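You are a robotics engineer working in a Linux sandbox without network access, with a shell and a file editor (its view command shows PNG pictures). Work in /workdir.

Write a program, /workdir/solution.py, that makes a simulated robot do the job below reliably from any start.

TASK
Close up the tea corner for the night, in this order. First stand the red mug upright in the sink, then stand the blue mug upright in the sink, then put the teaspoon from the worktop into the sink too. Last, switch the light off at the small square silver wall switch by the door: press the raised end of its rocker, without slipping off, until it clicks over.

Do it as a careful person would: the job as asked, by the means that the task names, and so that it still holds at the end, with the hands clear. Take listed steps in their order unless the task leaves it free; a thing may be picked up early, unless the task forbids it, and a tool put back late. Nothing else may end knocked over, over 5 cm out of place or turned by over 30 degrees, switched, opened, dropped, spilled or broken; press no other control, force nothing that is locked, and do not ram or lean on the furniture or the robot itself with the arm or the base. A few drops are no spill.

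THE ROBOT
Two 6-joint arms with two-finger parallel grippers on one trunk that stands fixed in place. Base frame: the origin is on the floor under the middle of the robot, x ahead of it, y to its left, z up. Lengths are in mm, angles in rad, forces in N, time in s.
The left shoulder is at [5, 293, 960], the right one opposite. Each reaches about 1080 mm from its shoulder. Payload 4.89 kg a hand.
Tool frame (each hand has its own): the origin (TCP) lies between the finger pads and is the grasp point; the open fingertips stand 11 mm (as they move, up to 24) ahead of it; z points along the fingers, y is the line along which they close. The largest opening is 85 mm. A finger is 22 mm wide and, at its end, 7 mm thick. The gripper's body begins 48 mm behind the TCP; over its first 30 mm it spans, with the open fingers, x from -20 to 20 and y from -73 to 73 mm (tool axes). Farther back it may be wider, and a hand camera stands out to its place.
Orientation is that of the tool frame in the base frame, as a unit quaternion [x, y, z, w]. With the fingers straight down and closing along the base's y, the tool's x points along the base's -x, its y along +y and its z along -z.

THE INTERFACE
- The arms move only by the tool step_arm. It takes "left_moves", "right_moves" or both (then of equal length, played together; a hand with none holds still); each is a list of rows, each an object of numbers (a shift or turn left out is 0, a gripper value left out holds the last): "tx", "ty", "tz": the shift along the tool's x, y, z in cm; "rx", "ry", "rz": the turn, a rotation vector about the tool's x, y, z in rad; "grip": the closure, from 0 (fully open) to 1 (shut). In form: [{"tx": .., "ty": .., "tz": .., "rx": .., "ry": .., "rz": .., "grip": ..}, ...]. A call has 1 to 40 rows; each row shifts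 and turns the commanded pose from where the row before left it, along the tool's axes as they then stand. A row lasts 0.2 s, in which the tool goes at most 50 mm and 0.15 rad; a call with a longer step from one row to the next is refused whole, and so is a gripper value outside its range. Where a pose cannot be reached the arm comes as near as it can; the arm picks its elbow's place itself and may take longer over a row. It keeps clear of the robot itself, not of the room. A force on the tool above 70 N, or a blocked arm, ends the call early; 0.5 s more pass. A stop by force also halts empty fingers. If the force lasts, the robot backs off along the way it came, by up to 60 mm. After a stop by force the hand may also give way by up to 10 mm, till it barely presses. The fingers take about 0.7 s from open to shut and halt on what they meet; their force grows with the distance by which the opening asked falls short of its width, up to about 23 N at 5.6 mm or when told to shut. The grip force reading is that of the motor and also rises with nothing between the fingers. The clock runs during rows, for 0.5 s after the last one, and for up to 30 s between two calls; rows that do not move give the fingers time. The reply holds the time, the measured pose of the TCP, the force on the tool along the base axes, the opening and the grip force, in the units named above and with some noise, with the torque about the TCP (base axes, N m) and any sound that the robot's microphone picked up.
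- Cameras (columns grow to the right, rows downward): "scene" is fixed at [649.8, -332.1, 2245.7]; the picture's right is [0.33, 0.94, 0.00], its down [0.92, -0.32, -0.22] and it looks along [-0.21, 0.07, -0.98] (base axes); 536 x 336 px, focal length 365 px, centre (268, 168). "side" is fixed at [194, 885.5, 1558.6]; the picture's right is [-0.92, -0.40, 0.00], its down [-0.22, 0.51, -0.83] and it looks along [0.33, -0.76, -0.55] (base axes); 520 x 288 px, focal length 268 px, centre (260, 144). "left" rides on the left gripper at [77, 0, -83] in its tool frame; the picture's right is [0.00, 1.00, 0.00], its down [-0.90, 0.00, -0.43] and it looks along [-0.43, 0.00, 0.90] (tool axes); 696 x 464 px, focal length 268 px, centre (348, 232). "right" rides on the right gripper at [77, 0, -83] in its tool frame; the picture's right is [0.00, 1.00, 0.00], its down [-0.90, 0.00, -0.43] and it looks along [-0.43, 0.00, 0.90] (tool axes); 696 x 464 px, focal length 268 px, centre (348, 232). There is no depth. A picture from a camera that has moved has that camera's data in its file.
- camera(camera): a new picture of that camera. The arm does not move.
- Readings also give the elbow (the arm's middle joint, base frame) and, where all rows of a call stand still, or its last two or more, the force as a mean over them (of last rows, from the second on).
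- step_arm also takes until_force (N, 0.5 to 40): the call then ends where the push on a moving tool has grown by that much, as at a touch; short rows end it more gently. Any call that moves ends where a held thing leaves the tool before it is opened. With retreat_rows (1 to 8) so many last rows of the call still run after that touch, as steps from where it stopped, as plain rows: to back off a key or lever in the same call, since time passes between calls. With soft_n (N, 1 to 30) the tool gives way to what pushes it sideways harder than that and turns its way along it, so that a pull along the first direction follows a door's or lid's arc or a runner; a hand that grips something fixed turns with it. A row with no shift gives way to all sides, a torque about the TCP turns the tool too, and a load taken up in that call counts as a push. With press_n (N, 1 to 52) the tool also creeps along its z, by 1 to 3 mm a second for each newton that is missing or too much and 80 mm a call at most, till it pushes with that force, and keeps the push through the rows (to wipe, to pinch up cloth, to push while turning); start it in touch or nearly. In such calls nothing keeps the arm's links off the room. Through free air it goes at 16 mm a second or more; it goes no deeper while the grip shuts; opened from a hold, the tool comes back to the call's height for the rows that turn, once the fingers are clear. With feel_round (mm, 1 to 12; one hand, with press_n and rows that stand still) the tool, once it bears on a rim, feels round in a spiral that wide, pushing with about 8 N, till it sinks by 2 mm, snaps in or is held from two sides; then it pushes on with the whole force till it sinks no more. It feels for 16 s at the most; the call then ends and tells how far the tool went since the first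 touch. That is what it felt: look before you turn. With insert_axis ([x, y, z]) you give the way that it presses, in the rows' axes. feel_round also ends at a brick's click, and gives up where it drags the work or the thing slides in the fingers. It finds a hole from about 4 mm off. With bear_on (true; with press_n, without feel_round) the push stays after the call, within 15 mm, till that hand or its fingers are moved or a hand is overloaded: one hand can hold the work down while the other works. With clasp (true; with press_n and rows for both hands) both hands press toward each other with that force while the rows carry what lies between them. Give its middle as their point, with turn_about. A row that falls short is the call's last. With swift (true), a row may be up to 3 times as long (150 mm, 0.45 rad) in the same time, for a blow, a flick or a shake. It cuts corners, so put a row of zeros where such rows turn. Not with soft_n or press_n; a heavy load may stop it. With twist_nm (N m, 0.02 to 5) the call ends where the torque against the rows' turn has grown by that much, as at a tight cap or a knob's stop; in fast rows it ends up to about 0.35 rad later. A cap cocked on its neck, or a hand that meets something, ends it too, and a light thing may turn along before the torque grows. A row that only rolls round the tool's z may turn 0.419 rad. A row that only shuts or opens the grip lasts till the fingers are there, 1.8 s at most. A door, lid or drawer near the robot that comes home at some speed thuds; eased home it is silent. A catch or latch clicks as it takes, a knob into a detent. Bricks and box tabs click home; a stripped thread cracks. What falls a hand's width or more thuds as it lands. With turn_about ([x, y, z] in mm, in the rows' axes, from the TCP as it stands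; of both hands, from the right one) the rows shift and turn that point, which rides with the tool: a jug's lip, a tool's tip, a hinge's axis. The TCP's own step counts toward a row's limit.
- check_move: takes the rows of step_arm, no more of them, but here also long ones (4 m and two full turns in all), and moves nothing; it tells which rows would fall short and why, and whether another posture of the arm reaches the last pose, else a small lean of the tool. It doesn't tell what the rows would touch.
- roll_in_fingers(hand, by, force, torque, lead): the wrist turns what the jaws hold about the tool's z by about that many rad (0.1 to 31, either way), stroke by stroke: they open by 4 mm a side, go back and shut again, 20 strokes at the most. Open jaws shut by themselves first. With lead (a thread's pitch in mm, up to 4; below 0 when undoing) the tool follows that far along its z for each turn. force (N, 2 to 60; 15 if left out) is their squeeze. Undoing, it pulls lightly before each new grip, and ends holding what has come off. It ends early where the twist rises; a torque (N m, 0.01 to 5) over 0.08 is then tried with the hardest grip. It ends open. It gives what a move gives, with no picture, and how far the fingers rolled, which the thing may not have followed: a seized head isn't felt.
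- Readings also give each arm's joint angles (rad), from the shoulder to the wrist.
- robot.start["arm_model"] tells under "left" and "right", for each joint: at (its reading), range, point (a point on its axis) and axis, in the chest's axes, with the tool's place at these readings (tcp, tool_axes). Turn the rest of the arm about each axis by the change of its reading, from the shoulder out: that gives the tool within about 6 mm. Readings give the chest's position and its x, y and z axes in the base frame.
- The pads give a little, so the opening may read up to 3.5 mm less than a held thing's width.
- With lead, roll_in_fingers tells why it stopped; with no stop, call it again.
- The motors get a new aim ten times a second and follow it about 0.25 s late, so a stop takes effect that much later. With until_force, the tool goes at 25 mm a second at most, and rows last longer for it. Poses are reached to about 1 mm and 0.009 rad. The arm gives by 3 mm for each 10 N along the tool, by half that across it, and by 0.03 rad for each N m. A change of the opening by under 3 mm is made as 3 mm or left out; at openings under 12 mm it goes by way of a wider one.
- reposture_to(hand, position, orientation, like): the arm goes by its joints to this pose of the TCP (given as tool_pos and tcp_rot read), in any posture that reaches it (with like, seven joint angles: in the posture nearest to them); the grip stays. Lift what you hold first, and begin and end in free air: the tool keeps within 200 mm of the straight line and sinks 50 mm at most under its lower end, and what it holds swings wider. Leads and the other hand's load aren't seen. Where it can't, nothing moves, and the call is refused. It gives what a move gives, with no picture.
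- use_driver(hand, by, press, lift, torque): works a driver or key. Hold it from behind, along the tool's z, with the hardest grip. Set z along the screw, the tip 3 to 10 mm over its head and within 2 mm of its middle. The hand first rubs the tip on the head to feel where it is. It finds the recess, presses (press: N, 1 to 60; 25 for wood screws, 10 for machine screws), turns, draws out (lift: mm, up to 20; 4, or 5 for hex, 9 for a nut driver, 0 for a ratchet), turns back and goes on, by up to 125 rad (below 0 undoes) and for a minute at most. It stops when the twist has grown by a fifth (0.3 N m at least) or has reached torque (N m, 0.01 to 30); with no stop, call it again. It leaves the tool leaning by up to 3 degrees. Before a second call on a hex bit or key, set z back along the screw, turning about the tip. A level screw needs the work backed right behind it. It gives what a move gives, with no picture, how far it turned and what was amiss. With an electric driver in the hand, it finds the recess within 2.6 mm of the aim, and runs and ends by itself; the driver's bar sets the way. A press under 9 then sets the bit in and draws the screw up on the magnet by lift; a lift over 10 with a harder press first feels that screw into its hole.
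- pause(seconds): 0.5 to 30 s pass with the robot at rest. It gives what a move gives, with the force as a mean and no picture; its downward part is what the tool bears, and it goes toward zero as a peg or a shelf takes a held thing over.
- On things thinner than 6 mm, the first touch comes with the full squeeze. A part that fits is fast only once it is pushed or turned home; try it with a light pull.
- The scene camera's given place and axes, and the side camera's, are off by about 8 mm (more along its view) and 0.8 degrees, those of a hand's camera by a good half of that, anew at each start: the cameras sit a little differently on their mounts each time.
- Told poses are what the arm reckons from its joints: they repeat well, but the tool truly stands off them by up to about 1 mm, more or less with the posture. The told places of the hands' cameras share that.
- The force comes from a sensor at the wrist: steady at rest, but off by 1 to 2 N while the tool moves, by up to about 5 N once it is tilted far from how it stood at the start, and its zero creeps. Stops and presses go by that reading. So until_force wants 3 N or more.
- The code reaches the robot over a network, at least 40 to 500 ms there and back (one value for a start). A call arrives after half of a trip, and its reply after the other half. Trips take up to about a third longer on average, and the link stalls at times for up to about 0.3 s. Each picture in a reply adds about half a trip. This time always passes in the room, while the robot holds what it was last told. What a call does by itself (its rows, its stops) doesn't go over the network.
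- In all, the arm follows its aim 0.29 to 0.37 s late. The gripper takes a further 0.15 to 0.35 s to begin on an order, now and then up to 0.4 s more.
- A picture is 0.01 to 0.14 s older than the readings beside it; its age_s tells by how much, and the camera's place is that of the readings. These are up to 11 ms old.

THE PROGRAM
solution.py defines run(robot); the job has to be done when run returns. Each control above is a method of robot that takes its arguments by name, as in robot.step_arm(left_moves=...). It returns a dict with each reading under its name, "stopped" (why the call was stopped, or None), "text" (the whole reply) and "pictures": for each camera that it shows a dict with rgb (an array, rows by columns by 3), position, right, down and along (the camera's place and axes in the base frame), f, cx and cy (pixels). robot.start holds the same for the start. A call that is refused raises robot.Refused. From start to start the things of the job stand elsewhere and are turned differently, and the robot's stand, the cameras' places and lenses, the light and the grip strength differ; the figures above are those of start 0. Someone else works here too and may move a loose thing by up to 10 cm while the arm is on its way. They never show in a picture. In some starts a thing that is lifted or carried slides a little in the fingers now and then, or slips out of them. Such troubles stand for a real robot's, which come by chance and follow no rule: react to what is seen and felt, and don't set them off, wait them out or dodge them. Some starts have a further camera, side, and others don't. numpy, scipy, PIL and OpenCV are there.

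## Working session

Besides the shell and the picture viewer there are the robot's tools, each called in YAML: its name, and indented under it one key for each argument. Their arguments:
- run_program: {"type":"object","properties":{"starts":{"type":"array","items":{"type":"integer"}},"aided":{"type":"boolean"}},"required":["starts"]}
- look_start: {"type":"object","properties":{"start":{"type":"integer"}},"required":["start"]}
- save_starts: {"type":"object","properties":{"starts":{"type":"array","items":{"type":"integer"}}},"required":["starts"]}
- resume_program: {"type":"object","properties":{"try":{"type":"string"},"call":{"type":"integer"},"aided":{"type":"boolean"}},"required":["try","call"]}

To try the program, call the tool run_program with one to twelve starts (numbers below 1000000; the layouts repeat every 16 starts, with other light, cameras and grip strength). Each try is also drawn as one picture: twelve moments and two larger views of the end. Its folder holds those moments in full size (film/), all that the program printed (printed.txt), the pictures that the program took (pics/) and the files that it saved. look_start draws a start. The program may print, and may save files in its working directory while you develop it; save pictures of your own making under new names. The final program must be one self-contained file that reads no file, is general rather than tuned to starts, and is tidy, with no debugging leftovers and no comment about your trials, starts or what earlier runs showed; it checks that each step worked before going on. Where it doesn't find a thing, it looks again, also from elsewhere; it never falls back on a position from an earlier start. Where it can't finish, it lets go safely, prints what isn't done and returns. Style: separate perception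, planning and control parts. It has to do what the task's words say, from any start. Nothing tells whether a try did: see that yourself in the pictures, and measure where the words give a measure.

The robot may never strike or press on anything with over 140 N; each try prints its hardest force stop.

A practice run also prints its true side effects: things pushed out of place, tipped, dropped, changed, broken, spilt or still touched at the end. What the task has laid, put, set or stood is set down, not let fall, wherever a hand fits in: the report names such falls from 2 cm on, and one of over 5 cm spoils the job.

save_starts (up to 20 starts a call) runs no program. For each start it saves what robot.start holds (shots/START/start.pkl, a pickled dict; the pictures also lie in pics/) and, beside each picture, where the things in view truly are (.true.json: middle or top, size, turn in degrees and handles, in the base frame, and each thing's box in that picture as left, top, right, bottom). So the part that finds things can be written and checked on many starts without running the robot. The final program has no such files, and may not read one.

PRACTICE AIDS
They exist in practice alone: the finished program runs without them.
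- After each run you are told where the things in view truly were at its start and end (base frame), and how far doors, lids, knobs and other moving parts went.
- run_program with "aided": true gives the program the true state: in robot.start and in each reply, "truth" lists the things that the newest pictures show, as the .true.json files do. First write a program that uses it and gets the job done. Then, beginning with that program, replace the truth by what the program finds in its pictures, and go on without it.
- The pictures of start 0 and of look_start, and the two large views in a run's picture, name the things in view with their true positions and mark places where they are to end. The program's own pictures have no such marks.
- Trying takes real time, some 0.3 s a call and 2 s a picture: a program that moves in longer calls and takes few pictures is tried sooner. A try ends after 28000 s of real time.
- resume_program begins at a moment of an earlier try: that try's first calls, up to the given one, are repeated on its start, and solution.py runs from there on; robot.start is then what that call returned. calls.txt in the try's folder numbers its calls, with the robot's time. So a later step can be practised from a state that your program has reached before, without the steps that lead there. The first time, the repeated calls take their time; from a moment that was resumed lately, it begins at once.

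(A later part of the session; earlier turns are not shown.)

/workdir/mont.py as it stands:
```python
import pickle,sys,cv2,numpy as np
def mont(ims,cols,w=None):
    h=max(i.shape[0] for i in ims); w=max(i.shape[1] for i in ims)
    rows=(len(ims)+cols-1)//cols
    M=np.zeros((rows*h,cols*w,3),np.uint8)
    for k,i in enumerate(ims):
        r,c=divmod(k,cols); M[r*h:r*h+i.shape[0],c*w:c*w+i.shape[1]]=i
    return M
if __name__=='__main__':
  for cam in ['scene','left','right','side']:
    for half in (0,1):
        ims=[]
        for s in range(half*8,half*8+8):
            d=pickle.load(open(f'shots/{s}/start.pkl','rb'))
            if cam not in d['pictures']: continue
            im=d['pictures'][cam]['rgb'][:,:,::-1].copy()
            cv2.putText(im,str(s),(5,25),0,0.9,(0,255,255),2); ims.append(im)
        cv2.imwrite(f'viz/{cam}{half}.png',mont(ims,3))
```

View /workdir/viz/left0.png

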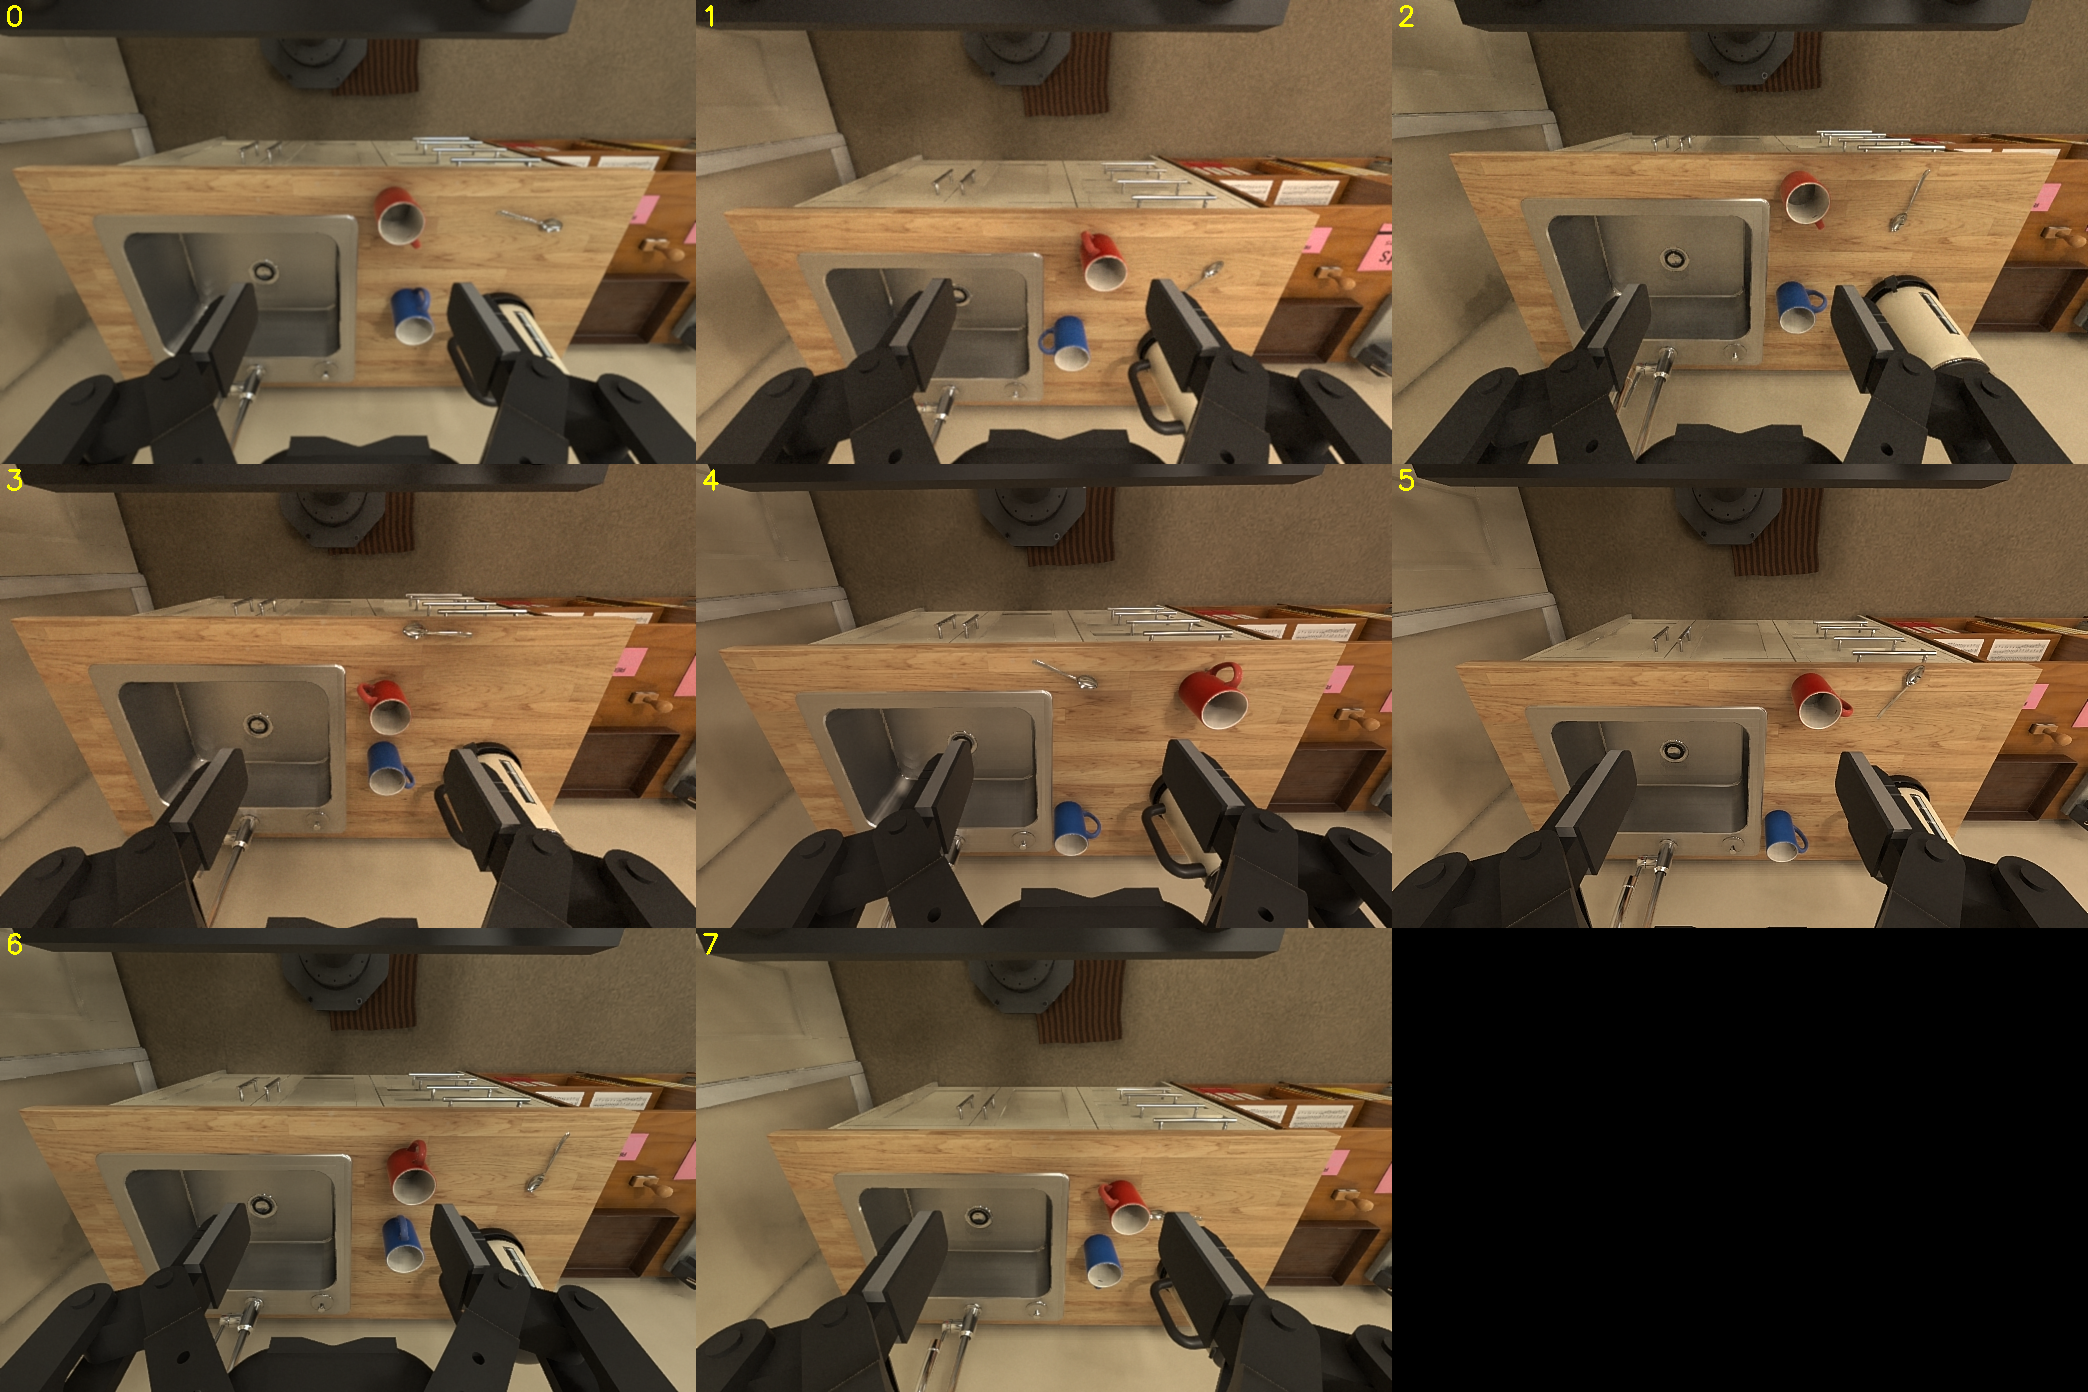

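View /workdir/viz/left1.png

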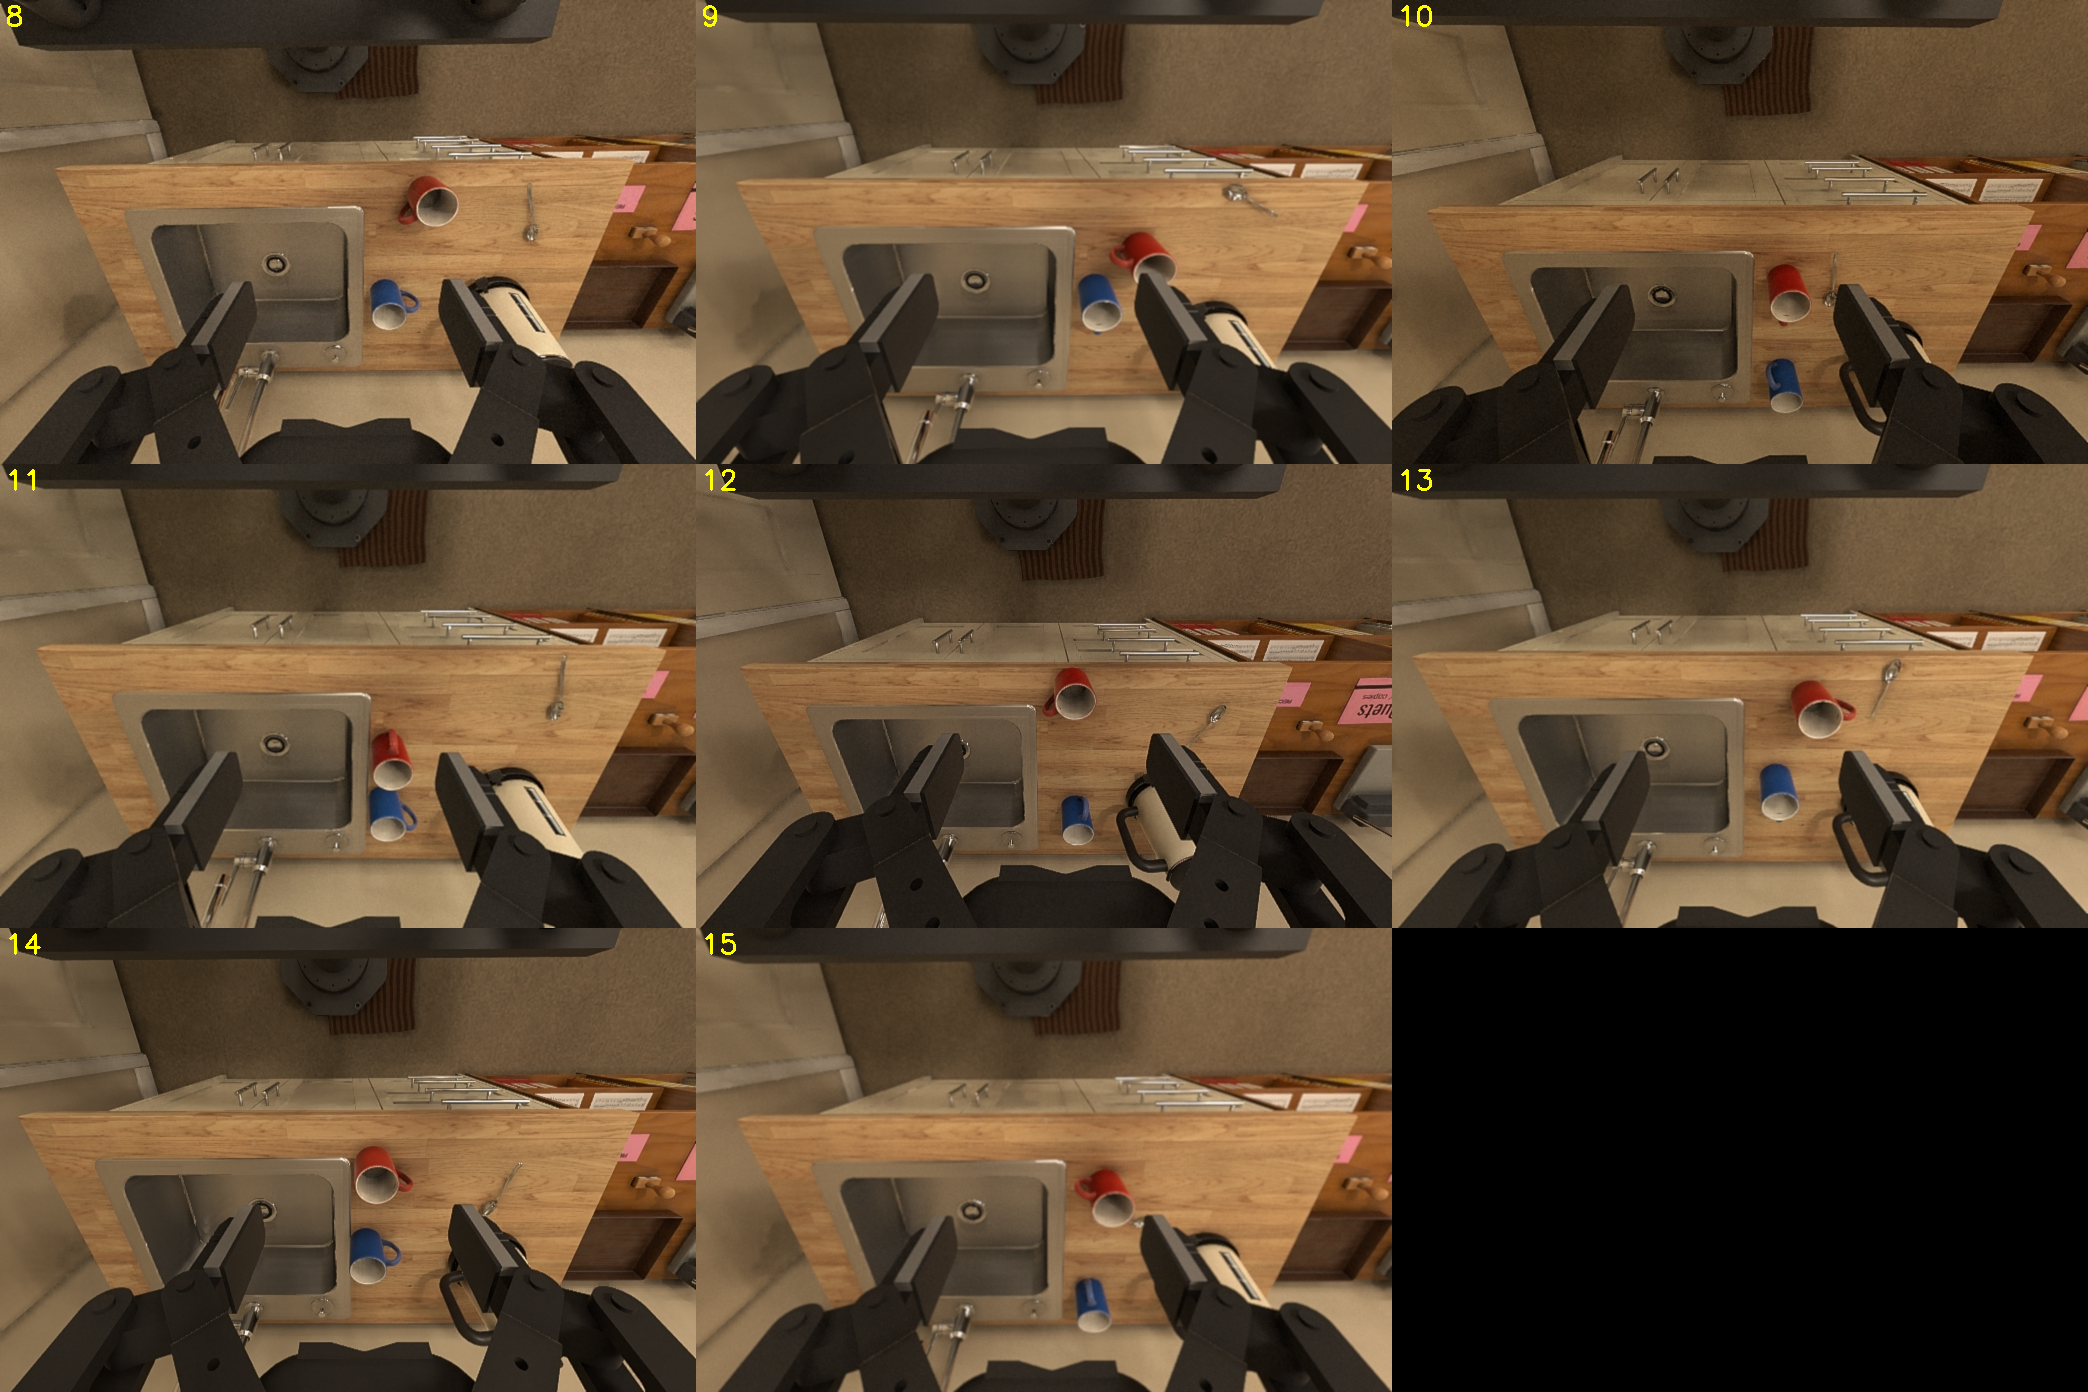

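View /workdir/viz/side0.png

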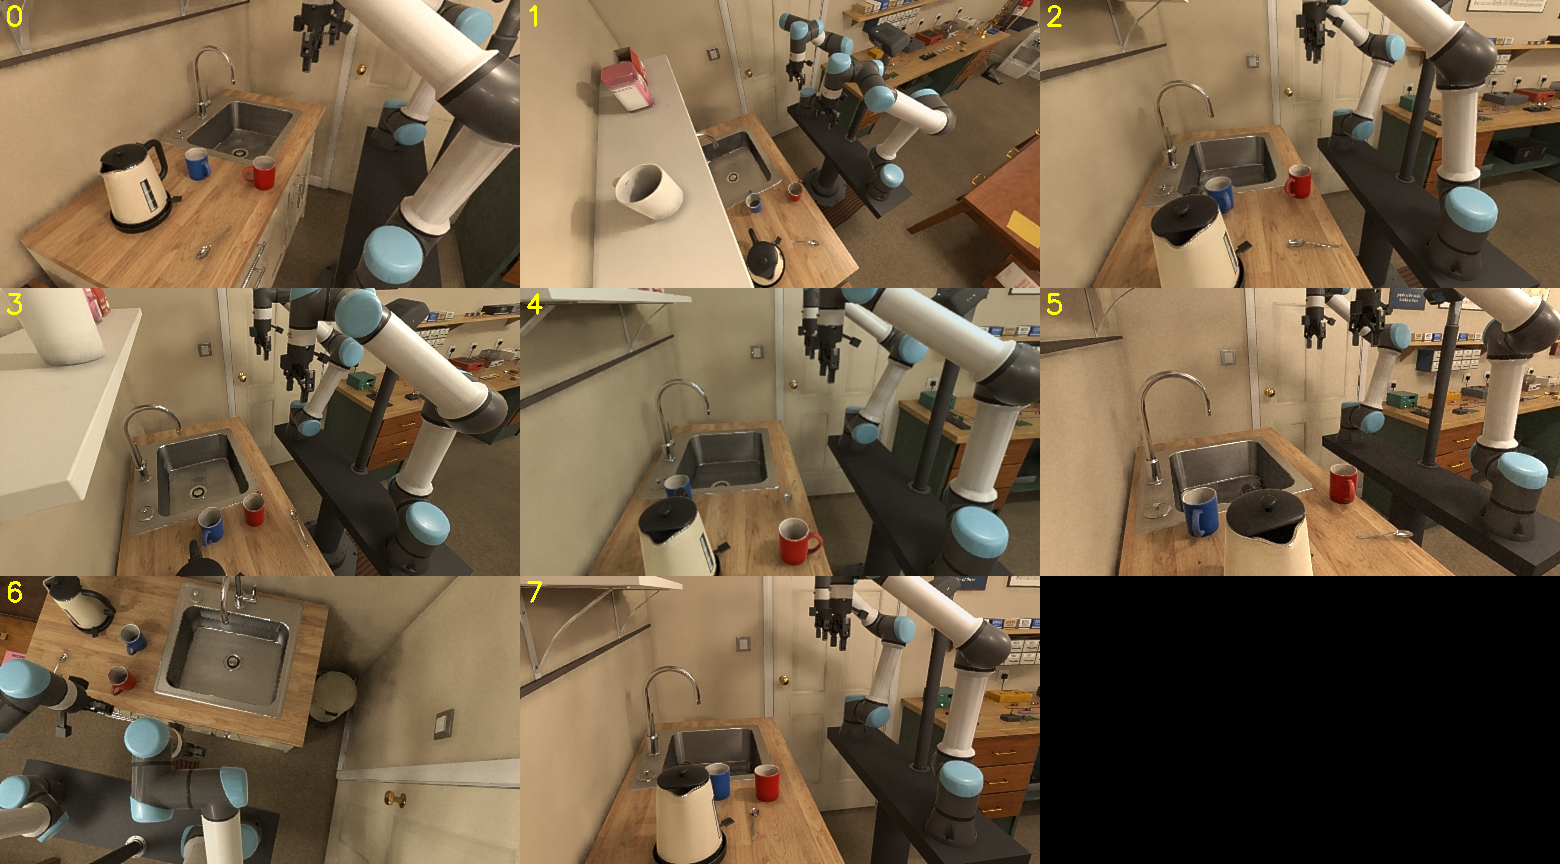

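View /workdir/viz/scene0.png

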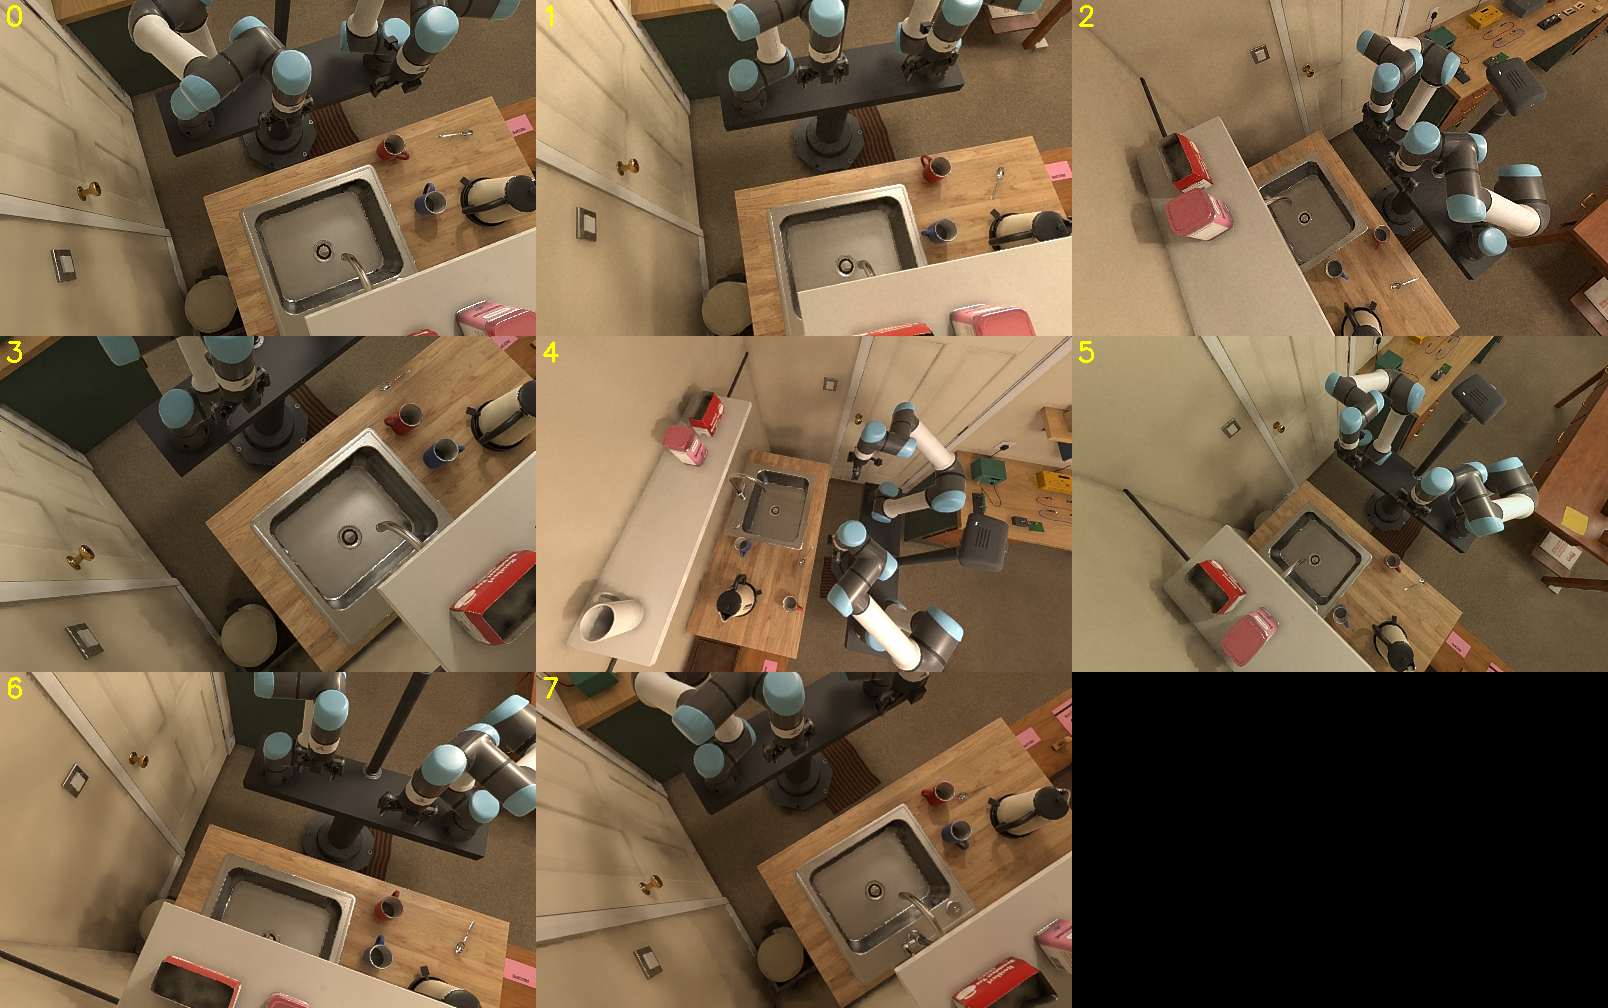

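```bash
cd /workdir; cat > dev.py <<'E'
import pickle,json,glob,os,numpy as np,cv2
from mont import mont
def start(s): return pickle.load(open(f'/workdir/shots/{s}/start.pkl','rb'))
def truth(s): return json.load(open(f'/workdir/shots/{s}/pics/000_scene.true.json'))['things']
def loadpic(path):
    p=json.load(open(path[:-4]+'.json')); p['rgb']=cv2.imread(path)[:,:,::-1].copy()
    for k in('position','right','down','along'): p[k]=np.array(p[k],float)
    return p
def Rc(p): return np.stack([p['right'],p['down'],p['along']],1)
def proj(p,X):
    c=(np.asarray(X,float)-p['position'])@Rc(p)
    return np.stack([p['cx']+p['f']*c[...,0]/c[...,2],p['cy']+p['f']*c[...,1]/c[...,2]],-1)
def ray(p,u,v):
    d=Rc(p)@np.array([(u-p['cx'])/p['f'],(v-p['cy'])/p['f'],1]); return d/np.linalg.norm(d)
def onz(p,u,v,z):
    d=ray(p,u,v); return p['position']+d*(z-p['position'][2])/d[2]
def tri(obs):
    A=np.zeros((3,3));b=np.zeros(3)
    for o,d in obs:
        M=np.eye(3)-np.outer(d,d);A+=M;b+=M@o
    X=np.linalg.solve(A,b)
    return X,[round(float(np.linalg.norm(np.cross(X-o,d))),1) for o,d in obs]
def ortho(p,z,x0,x1,y0,y1,res=1.0):
    xs=np.arange(x0,x1,res);ys=np.arange(y0,y1,res)
    X,Y=np.meshgrid(xs,ys,indexing='ij')
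    uv=proj(p,np.stack([X,Y,np.full_like(X,z)],-1)).astype(np.float32)-0.5
    return cv2.remap(p['rgb'],uv[...,0],uv[...,1],cv2.INTER_CUBIC)
def save(n,rgb): cv2.imwrite(f'/workdir/viz/{n}.png',np.ascontiguousarray(rgb[:,:,::-1]))
E
mkdir -p parts; cat > parts/explore_base.py <<'E'
import numpy as np, cv2, pickle
from scipy.spatial.transform import Rotation as Rot
DOWN=np.diag([-1.,1,-1])
def rz(a): return Rot.from_rotvec([0,0,a]).as_matrix()
def ry(a): return Rot.from_rotvec([0,a,0]).as_matrix()
def rx(a): return Rot.from_rotvec([a,0,0]).as_matrix()
class Arm:
    def __init__(s,robot,h):
        s.robot=robot;s.h=h;s.upd(robot.start)
    def upd(s,r):
        s.r=r;s.p=np.array(r[s.h+'_tool_pos'],float);s.R=Rot.from_quat(r[s.h+'_tcp_rot']).as_matrix()
    def rows(s,p,R,step=40,turn=0.12):
        rv=Rot.from_matrix(s.R.T@R).as_rotvec();d=np.array(p,float)-s.p
        n=int(max(1,np.ceil(np.linalg.norm(d)/step),np.ceil(np.linalg.norm(rv)/turn)))
        out=[];Rc=s.R
        for i in range(n):
            t=Rc.T@d/n/10;w=rv/n
            out.append(dict(tx=t[0],ty=t[1],tz=t[2],rx=w[0],ry=w[1],rz=w[2]));Rc=Rc@Rot.from_rotvec(w).as_matrix()
        return [{k:float(v) for k,v in o.items()} for o in out]
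    def go(s,p,R=None,step=40,grip=None,still=0,**kw):
        R=s.R if R is None else R
        rows=s.rows(p,R,step)+[{'tx':0.0} for _ in range(still)]
        if grip is not None: rows[0]['grip']=grip
        for i in range(0,len(rows),40):
            r=s.robot.step_arm(**{s.h+'_moves':rows[i:i+40]},**kw);s.upd(r)
            if r['stopped']:break
        print(s.h,'go',np.round(p,1),'->',s.p,'rot err %.3f'%np.linalg.norm(Rot.from_matrix(s.R.T@R).as_rotvec()),'F',r[s.h+'_contact_force'],'w',r[s.h+'_grip_width'],r[s.h+'_grip_force'],'stop',r['stopped'],'t',r['time_s'],list(r['pictures']))
        return r
    def grip(s,g):
        r=s.robot.step_arm(**{s.h+'_moves':[{'grip':g}]});s.upd(r)
        print(s.h,'grip',g,r[s.h+'_grip_width'],r[s.h+'_grip_force'],r[s.h+'_contact_force'],r['time_s']);return r
    def look(s):
        r=s.robot.camera(camera=s.h);return r['pictures'][s.h]
E
cat parts/explore_base.py > solution.py; cat >> solution.py <<'E'
def run(robot):
    print([m for m in dir(robot) if not m.startswith('_')])
    L=Arm(robot,'left');R=Arm(robot,'right')
    r=R.go([400,-400,1330]); print(r['text']); print(r.keys())
    r=robot.camera(camera='right'); print(r['text']); print(r.keys())
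    # look at the back of the worktop
    for p,a,t in [([420,250,1300],0,0.5),([450,450,1300],0,0.5),([450,50,1300],0,0.5),([450,50,1330],0,1.1),([450,400,1330],0,1.1),([500,300,1200],0,0.0),([560,-60,1150],0,0.0)]:
        L.go(p,rz(a)@ry(-t)@DOWN);L.look()
    L.go([400,200,1300],DOWN)
    for p,a,t in [([450,-480,1300],-1.2,0.9),([480,-600,1270],-1.57,1.15),([510,-690,1240],-1.57,1.57),([510,-760,1223],-1.57,1.57),([440,-740,1223],-1.2,1.57)]:
        R.go(p,rz(a)@ry(-t)@DOWN);R.look();print(R.r['right_joint angles'])
    R.grip(1.0);R.look()
    robot.camera(camera='side');robot.camera(camera='scene')
    r=robot.check_move(left_moves=[{'tx':-70.0}]);print(r)
E
```

```text
(no output)
```

run_program:
  starts: [0]
  aided: true

```text
start 0: the program ran to its end; ended at 33 s after 32 calls; force stops 0; side effects: none; picture: runs/002_start0/film.png
truly, at the start (base frame, mm): mug middle [478.0, 242.0, 957.0], turned 35.0 degrees; sink bowl inside top [711.0, -105.0, 740.0], turned -90.0 degrees; mug middle [685.0, 287.0, 957.0], turned 160.0 degrees; teaspoon middle [493.0, 508.0, 917.0], turned 78.0 degrees; door light switch rocker middle [510.0, -836.0, 1243.0], turned to 7.0 degrees (shut -7.0, open 7.0)
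truly, at the end (base frame, mm): mug middle [478.0, 242.0, 957.0], turned 35.0 degrees; sink bowl inside top [711.0, -105.0, 740.0], turned -90.0 degrees; mug middle [685.0, 287.0, 957.0], turned 160.0 degrees; teaspoon middle [493.0, 508.0, 917.0], turned 78.0 degrees; door light switch rocker middle [510.0, -836.0, 1243.0], turned to 7.0 degrees (shut -7.0, open 7.0)
truly, parts that move: door light switch rocker turns from -7 (shut) to 7 (open) degrees: 7 at the start, 7 to 7 on the way, 7 at the end; kettle lid turns from 0 (shut) to 82 (open) degrees: -0 at the start, -0 to -0 on the way, -0 at the end; kettle switch turns from 0 (shut) to 14 (open) degrees: 0 at the start, 0 to 0 on the way, 0 at the end; tap spout turns from 0 (shut) to 60 (open) degrees: 0 at the start, 0 to 0 on the way, 0 at the end; tap lever turns from 0 (shut) to 40 (open) degrees: 0 at the start, 0 to 0 on the way, 0 at the end
8] w 85.2 0.1 stop None t 13.5 []
left go [ 500  300 1200] -> [ 499.9  300.6 1198.7] rot err 0.009 F [0.4, 0.1, 0.0] w 85.2 0.0 stop None t 16.3 []
left go [ 560  -60 1150] -> [ 560.4  -59.5 1150.9] rot err 0.007 F [0.5, -0.1, 0.1] w 85.2 0.0 stop None t 19.9 []
left go [ 400  200 1300] -> [ 401.9  200.1 1299.1] rot err 0.008 F [0.1, -0.4, 0.2] w 85.2 0.1 stop None t 23.4 []
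right go [ 450 -480 1300] -> [ 450.6 -479.9 1300.7] rot err 0.004 F [-1.4, -1.6, -2.2] w 85.2 0.0 stop None t 26.6 []
[-0.052, -0.393, 0.0, 1.833, 1.923, 2.368, 0.939]
right go [ 480 -600 1270] -> [ 468.1 -551.3 1282. ] rot err 0.182 F [-2.5, -1.3, -2.0] w 85.2 0.0 stop None t 28.1 []
[-0.155, -0.284, 0.0, 1.885, 2.077, 2.548, 0.998]
right go [ 510 -690 1240] -> [ 467.9 -551.  1282.2] rot err 0.540 F [-2.4, -1.1, -1.8] w 85.2 0.0 stop None t 29.0 []
[-0.155, -0.284, 0.0, 1.885, 2.077, 2.548, 0.998]
right go [ 510 -760 1223] -> [ 467.9 -551.  1282.2] rot err 0.540 F [-2.5, -1.7, -1.7] w 85.2 0.1 stop None t 30.0 []
[-0.155, -0.284, 0.0, 1.885, 2.077, 2.548, 0.998]
right go [ 440 -740 1223] -> [ 466.9 -553.8 1281.1] rot err 0.556 F [-1.8, -1.4, -2.3] w 85.2 0.0 stop None t 31.0 []
[-0.161, -0.286, 0.0, 1.895, 2.098, 2.553, 0.983]
right grip 1.0 0.0 18.5 [-1.8, -1.4, -2.4] 32.8
{'stopped': None, 'text': 'left hand would fall short: row 1 (row 1: joint 3 at its end (1 is at the shoulder); short by 388.0 mm and 0.0 rad; no clear posture reaches the last pose from here)', 'left hand would fall short': 'row 1 (row 1: joint 3 at its end (1 is at the shoulder); short by 388.0 mm and 0.0 rad; no clear posture reaches the last pose from here)', 'truth': [{'name': 'mug', 'centre': [478.0, 242.0, 957.0], 'size': [116.0, 78.0, 95.0], 'yaw': 35.0, 'tilt': 0, 'foot_top_z': [910.0, 1005.0], 'handles': [[522.0, 273.0, 965.0]]}, {'name': 'sink bowl inside', 'top': [711.0, -105.0, 740.0], 'size': [436.0, 346.0], 'yaw': -90.0}, {'name': 'mug', 'centre': [685.0, 287.0, 957.0], 'size': [116.0, 78.0, 95.0], 'yaw': 160.0, 'tilt': 0, 'foot_top_z': [910.0, 1005.0], 'handles': [[635.0, 305.0, 965.0]]}, {'name': 'teaspoon', 'centre': [493.0, 508.0, 917.0], 'size': [140.0, 29.0, 14.0], 'yaw': 78.0, 'tilt':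 0, 'foot_top_z': [910.0, 924.0], 'handles': [[489.0, 489.0, 917.0]]}, {'name': 'door light switch rocker', 'centre': [510.0, -836.0, 1243.0], 'handles': [[510.0, -836.0, 1223.0]], 'moves': 'turns', 'axis': [-1.0, 0.0, 0.0], 'pivot': [510.0, -837.0, 1243.0], 'now': 7.0, 'shut_open': [-7.0, 7.0]}], 'pictures': {}}
```

```bash
cd /workdir; ls runs/002_start0 runs/002_start0/pics | head -60; head -c 4500 runs/002_start0/printed.txt; cat runs/002_start0/calls.txt | cut -c1-150 | head
```

```text
runs/002_start0:
calls.txt
film
film.png
pics
printed.txt
solution.py

runs/002_start0/pics:
000_left.json
000_left.png
000_right.json
000_right.png
000_scene.json
000_scene.png
000_side.json
000_side.png
002_right.json
002_right.png
004_left.json
004_left.png
007_left.json
007_left.png
009_left.json
009_left.png
011_left.json
011_left.png
014_left.json
014_left.png
017_left.json
017_left.png
019_left.json
019_left.png
023_right.json
023_right.png
025_right.json
025_right.png
028_right.json
028_right.png
030_right.json
030_right.png
032_right.json
032_right.png
034_right.json
034_right.png
035_side.json
035_side.png
036_scene.json
036_scene.png
['Refused', 'start']
right go [ 400 -400 1330] -> [ 399.6 -399.8 1329.8] rot err 0.004 F [0.5, 0.3, 0.1] w 85.2 0.1 stop None t 2.1 []
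time_s: 2.1
left_tool_pos: [360.4, 144.1, 1326.8]
left_tcp_rot: [0.0, 1.0, -0.001, 0.0]
left_contact_force: [-0.3, 0.3, -0.3]
left_ft_torque: [-0.05, -0.05, -0.01]
left_grip_width: 85.2
left_grip_force: 0.1
left_joint angles: [0.407, -0.14, 0.0, 1.211, 1.073, 1.569, 0.408]
left_elbow: [3.0, 436.8, 1381.1]
right_tool_pos: [399.6, -399.8, 1329.8]
right_tcp_rot: [0.0, 1.0, 0.002, 0.0]
right_contact_force: [0.5, 0.3, 0.1]
right_ft_torque: [-0.05, 0.08, -0.01]
right_grip_width: 85.2
right_grip_force: 0.1
right_joint angles: [-0.349, -0.29, 0.0, 1.312, 1.021, 1.567, -0.349]
right_elbow: [-52.0, -372.1, 1367.1]
right joints allow a turn about the tool's z of: [3.316, -2.618]
chest position: [-0.0, 0.0, 959.9]
chest axes: [[1.0, 0.0, 0.0], [0.0, 1.0, -0.0001], [0.0, 0.0001, 1.0]]
dict_keys(['stopped', 'text', 'time_s', 'left_tool_pos', 'left_tcp_rot', 'left_contact_force', 'left_ft_torque', 'left_grip_width', 'left_grip_force', 'left_joint angles', 'left_elbow', 'right_tool_pos', 'right_tcp_rot', 'right_contact_force', 'right_ft_torque', 'right_grip_width', 'right_grip_force', 'right_joint angles', 'right_elbow', "right joints allow a turn about the tool's z of", 'chest position', 'chest axes', 'truth', 'pictures'])
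taken
dict_keys(['stopped', 'text', 'taken', 'truth', 'pictures'])
left go [ 420  250 1300] -> [ 419.3  249.7 1299.8] rot err 0.005 F [-1.0, 0.8, 0.4] w 85.2 0.0 stop None t 3.9 []
left go [ 450  450 1300] -> [ 449.9  450.3 1300.2] rot err 0.005 F [-1.1, 0.7, 0.5] w 85.2 0.0 stop None t 5.9 []
left go [ 450   50 1300] -> [ 450.8   50.  1300.9] rot err 0.010 F [-1.0, 0.7, 0.4] w 85.2 0.0 stop None t 8.9 []
left go [ 450   50 1330] -> [ 450.2   50.1 1330.1] rot err 0.011 F [-1.3, 2.2, 0.4] w 85.2 0.0 stop None t 10.9 []
left go [ 450  400 1330] -> [ 448.9  399.8 1331. ] rot err 0.005 F [-1.5, 1.8, 0.8] w 85.2 0.1 stop None t 13.5 []
left go [ 500  300 1200] -> [ 499.9  300.6 1198.7] rot err 0.009 F [0.4, 0.1, 0.0] w 85.2 0.0 stop None t 16.3 []
left go [ 560  -60 1150] -> [ 560.4  -59.5 1150.9] rot err 0.007 F [0.5, -0.1, 0.1] w 85.2 0.0 stop None t 19.9 []
left go [ 400  200 1300] -> [ 401.9  200.1 1299.1] rot err 0.008 F [0.1, -0.4, 0.2] w 85.2 0.1 stop None t 23.4 []
right go [ 450 -480 1300] -> [ 450.6 -479.9 1300.7] rot err 0.004 F [-1.4, -1.6, -2.2] w 85.2 0.0 stop None t 26.6 []
[-0.052, -0.393, 0.0, 1.833, 1.923, 2.368, 0.939]
right go [ 480 -600 1270] -> [ 468.1 -551.3 1282. ] rot err 0.182 F [-2.5, -1.3, -2.0] w 85.2 0.0 stop None t 28.1 []
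[-0.155, -0.284, 0.0, 1.885, 2.077, 2.548, 0.998]
right go [ 510 -690 1240] -> [ 467.9 -551.  1282.2] rot err 0.540 F [-2.4, -1.1, -1.8] w 85.2 0.0 stop None t 29.0 []
[-0.155, -0.284, 0.0, 1.885, 2.077, 2.548, 0.998]
right go [ 510 -760 1223] -> [ 467.9 -551.  1282.2] rot err 0.540 F [-2.5, -1.7, -1.7] w 85.2 0.1 stop None t 30.0 []
[-0.155, -0.284, 0.0, 1.885, 2.077, 2.548, 0.998]
right go [ 440 -740 1223] -> [ 466.9 -553.8 1281.1] rot err 0.556 F [-1.8, -1.4, -2.3] w 85.2 0.0 stop None t 31.0 []
[-0.161, -0.286, 0.0, 1.895, 2.098, 2.553, 0.983]
right grip 1.0 0.0 18.5 [-1.8, -1.4, -2.4] 32.8
{'stopped': None, 'text': 'left hand would fall short: row 1 (row 1: joint 3 at its end (1 is at the shoulder); short by 388.0 mm and 0.0 rad; no clear posture reaches the last pose from here)', 'left hand would fall short': 'row 1 (row 1: joint 3 at its end (1 is at the shoulder); short by 388.0 mm and 0.0 rad; no clear posture reaches the last pose from here)', 'truth': [{'name': 'mug', 'centre': [478.0, 242.0, 957.0], 'size': [116.0, 78.0, 95.0], 'yaw': 35.0, 'tilt': 0, 'foot_top_z': [910.0, 1005.0], 'handles': [[522.0, 273.0, 965.0]]}, {'name': 'sink bowl inside', 'top': [711.0, -105.0, 740.0], 'size': [436.0, 346.0], 'yaw': -90.0}, {'name': 'mug', 'centre': [685.0, 287.0, 957.0], 'size': [116.0, 78.0, 95.0], 'yaw': 160.0, 'tilt': 0, 'foot_top_z': [910.0, 1005.0], 'handles': [[635.0, 305.0, 965.0]]}, {'name': 'teaspoon', 'centre': [493.0, 508.0, 917.0], 'size': [140.0, 29.0, 14.0], 'yaw': 78.0, 'tilt': 0, 'foot_top_z': [910.0, 924.0], 'handles': [[489.0, 489.0, 917.0]]}, {'name': 'door light switch rocker', 'centre': [510.0, -836.0, 1243.0], 'handles': [[510.0, -836.0, 1223.0]], 'moves': 'turns', 'axis': [-1.0, 0.0, 0.0], 'pivot': [510.0, -837.0, 1243.0], 'now': 7.0, 'shut_open':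 [-7.0, 7.0]}], 'pictures': {}}
1 2.1 s step_arm
2 2.2 s camera
3 3.9 s step_arm
4 4.0 s camera
5 5.9 s step_arm
6 6.0 s camera
7 8.9 s step_arm
8 8.9 s camera
9 10.9 s step_arm
10 10.9 s camera
```

View /workdir/runs/002_start0/film.png

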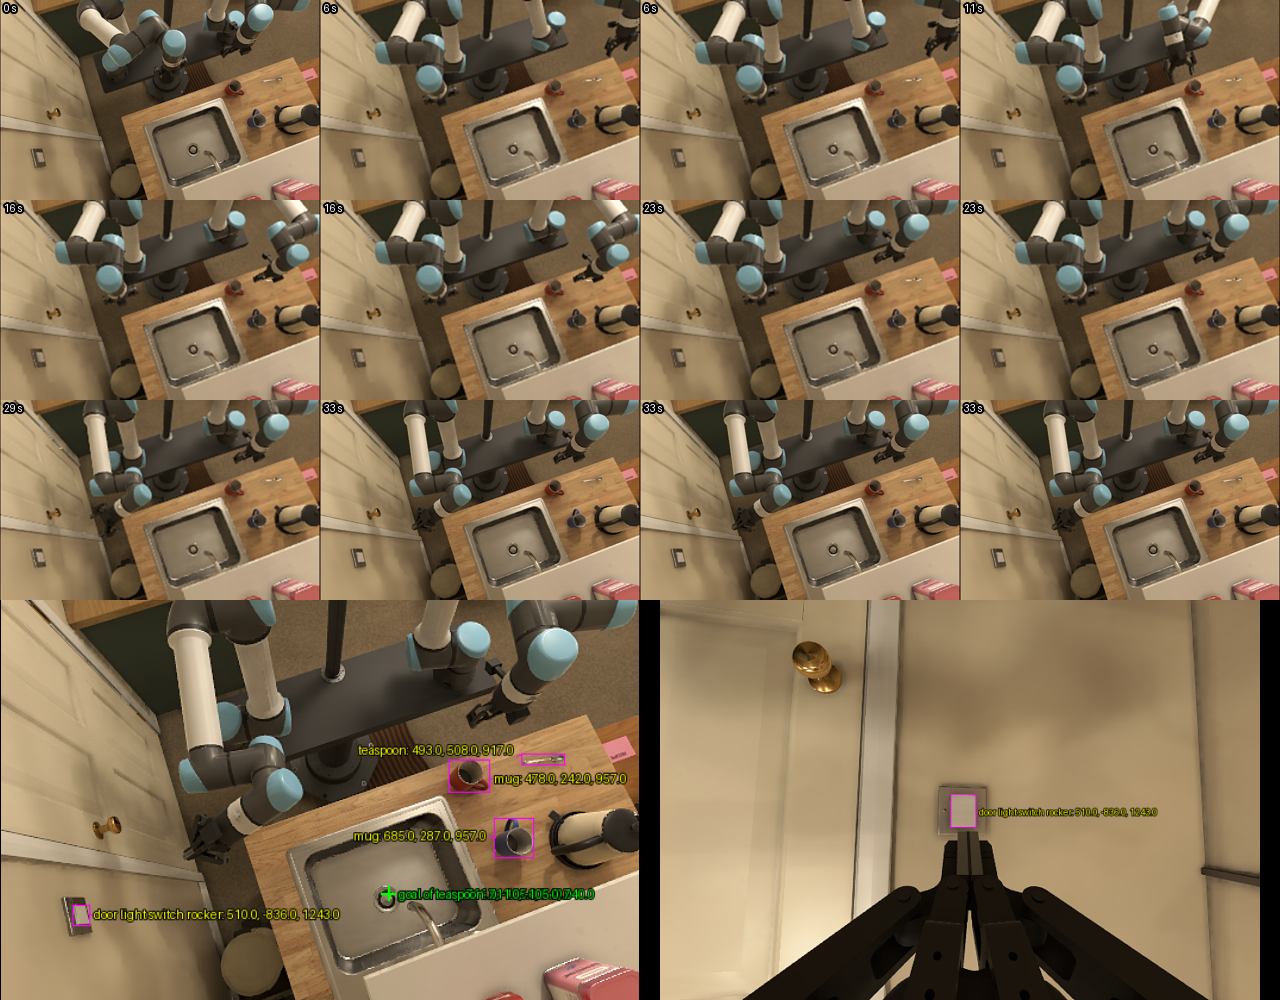

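```bash
cd /workdir; python3 -c "
from dev import *
save('a',mont([loadpic(f'runs/002_start0/pics/{n}_left.png')['rgb'] for n in ['004','007','009','011','014','019']],3))
"
```

```text
(no output)
```

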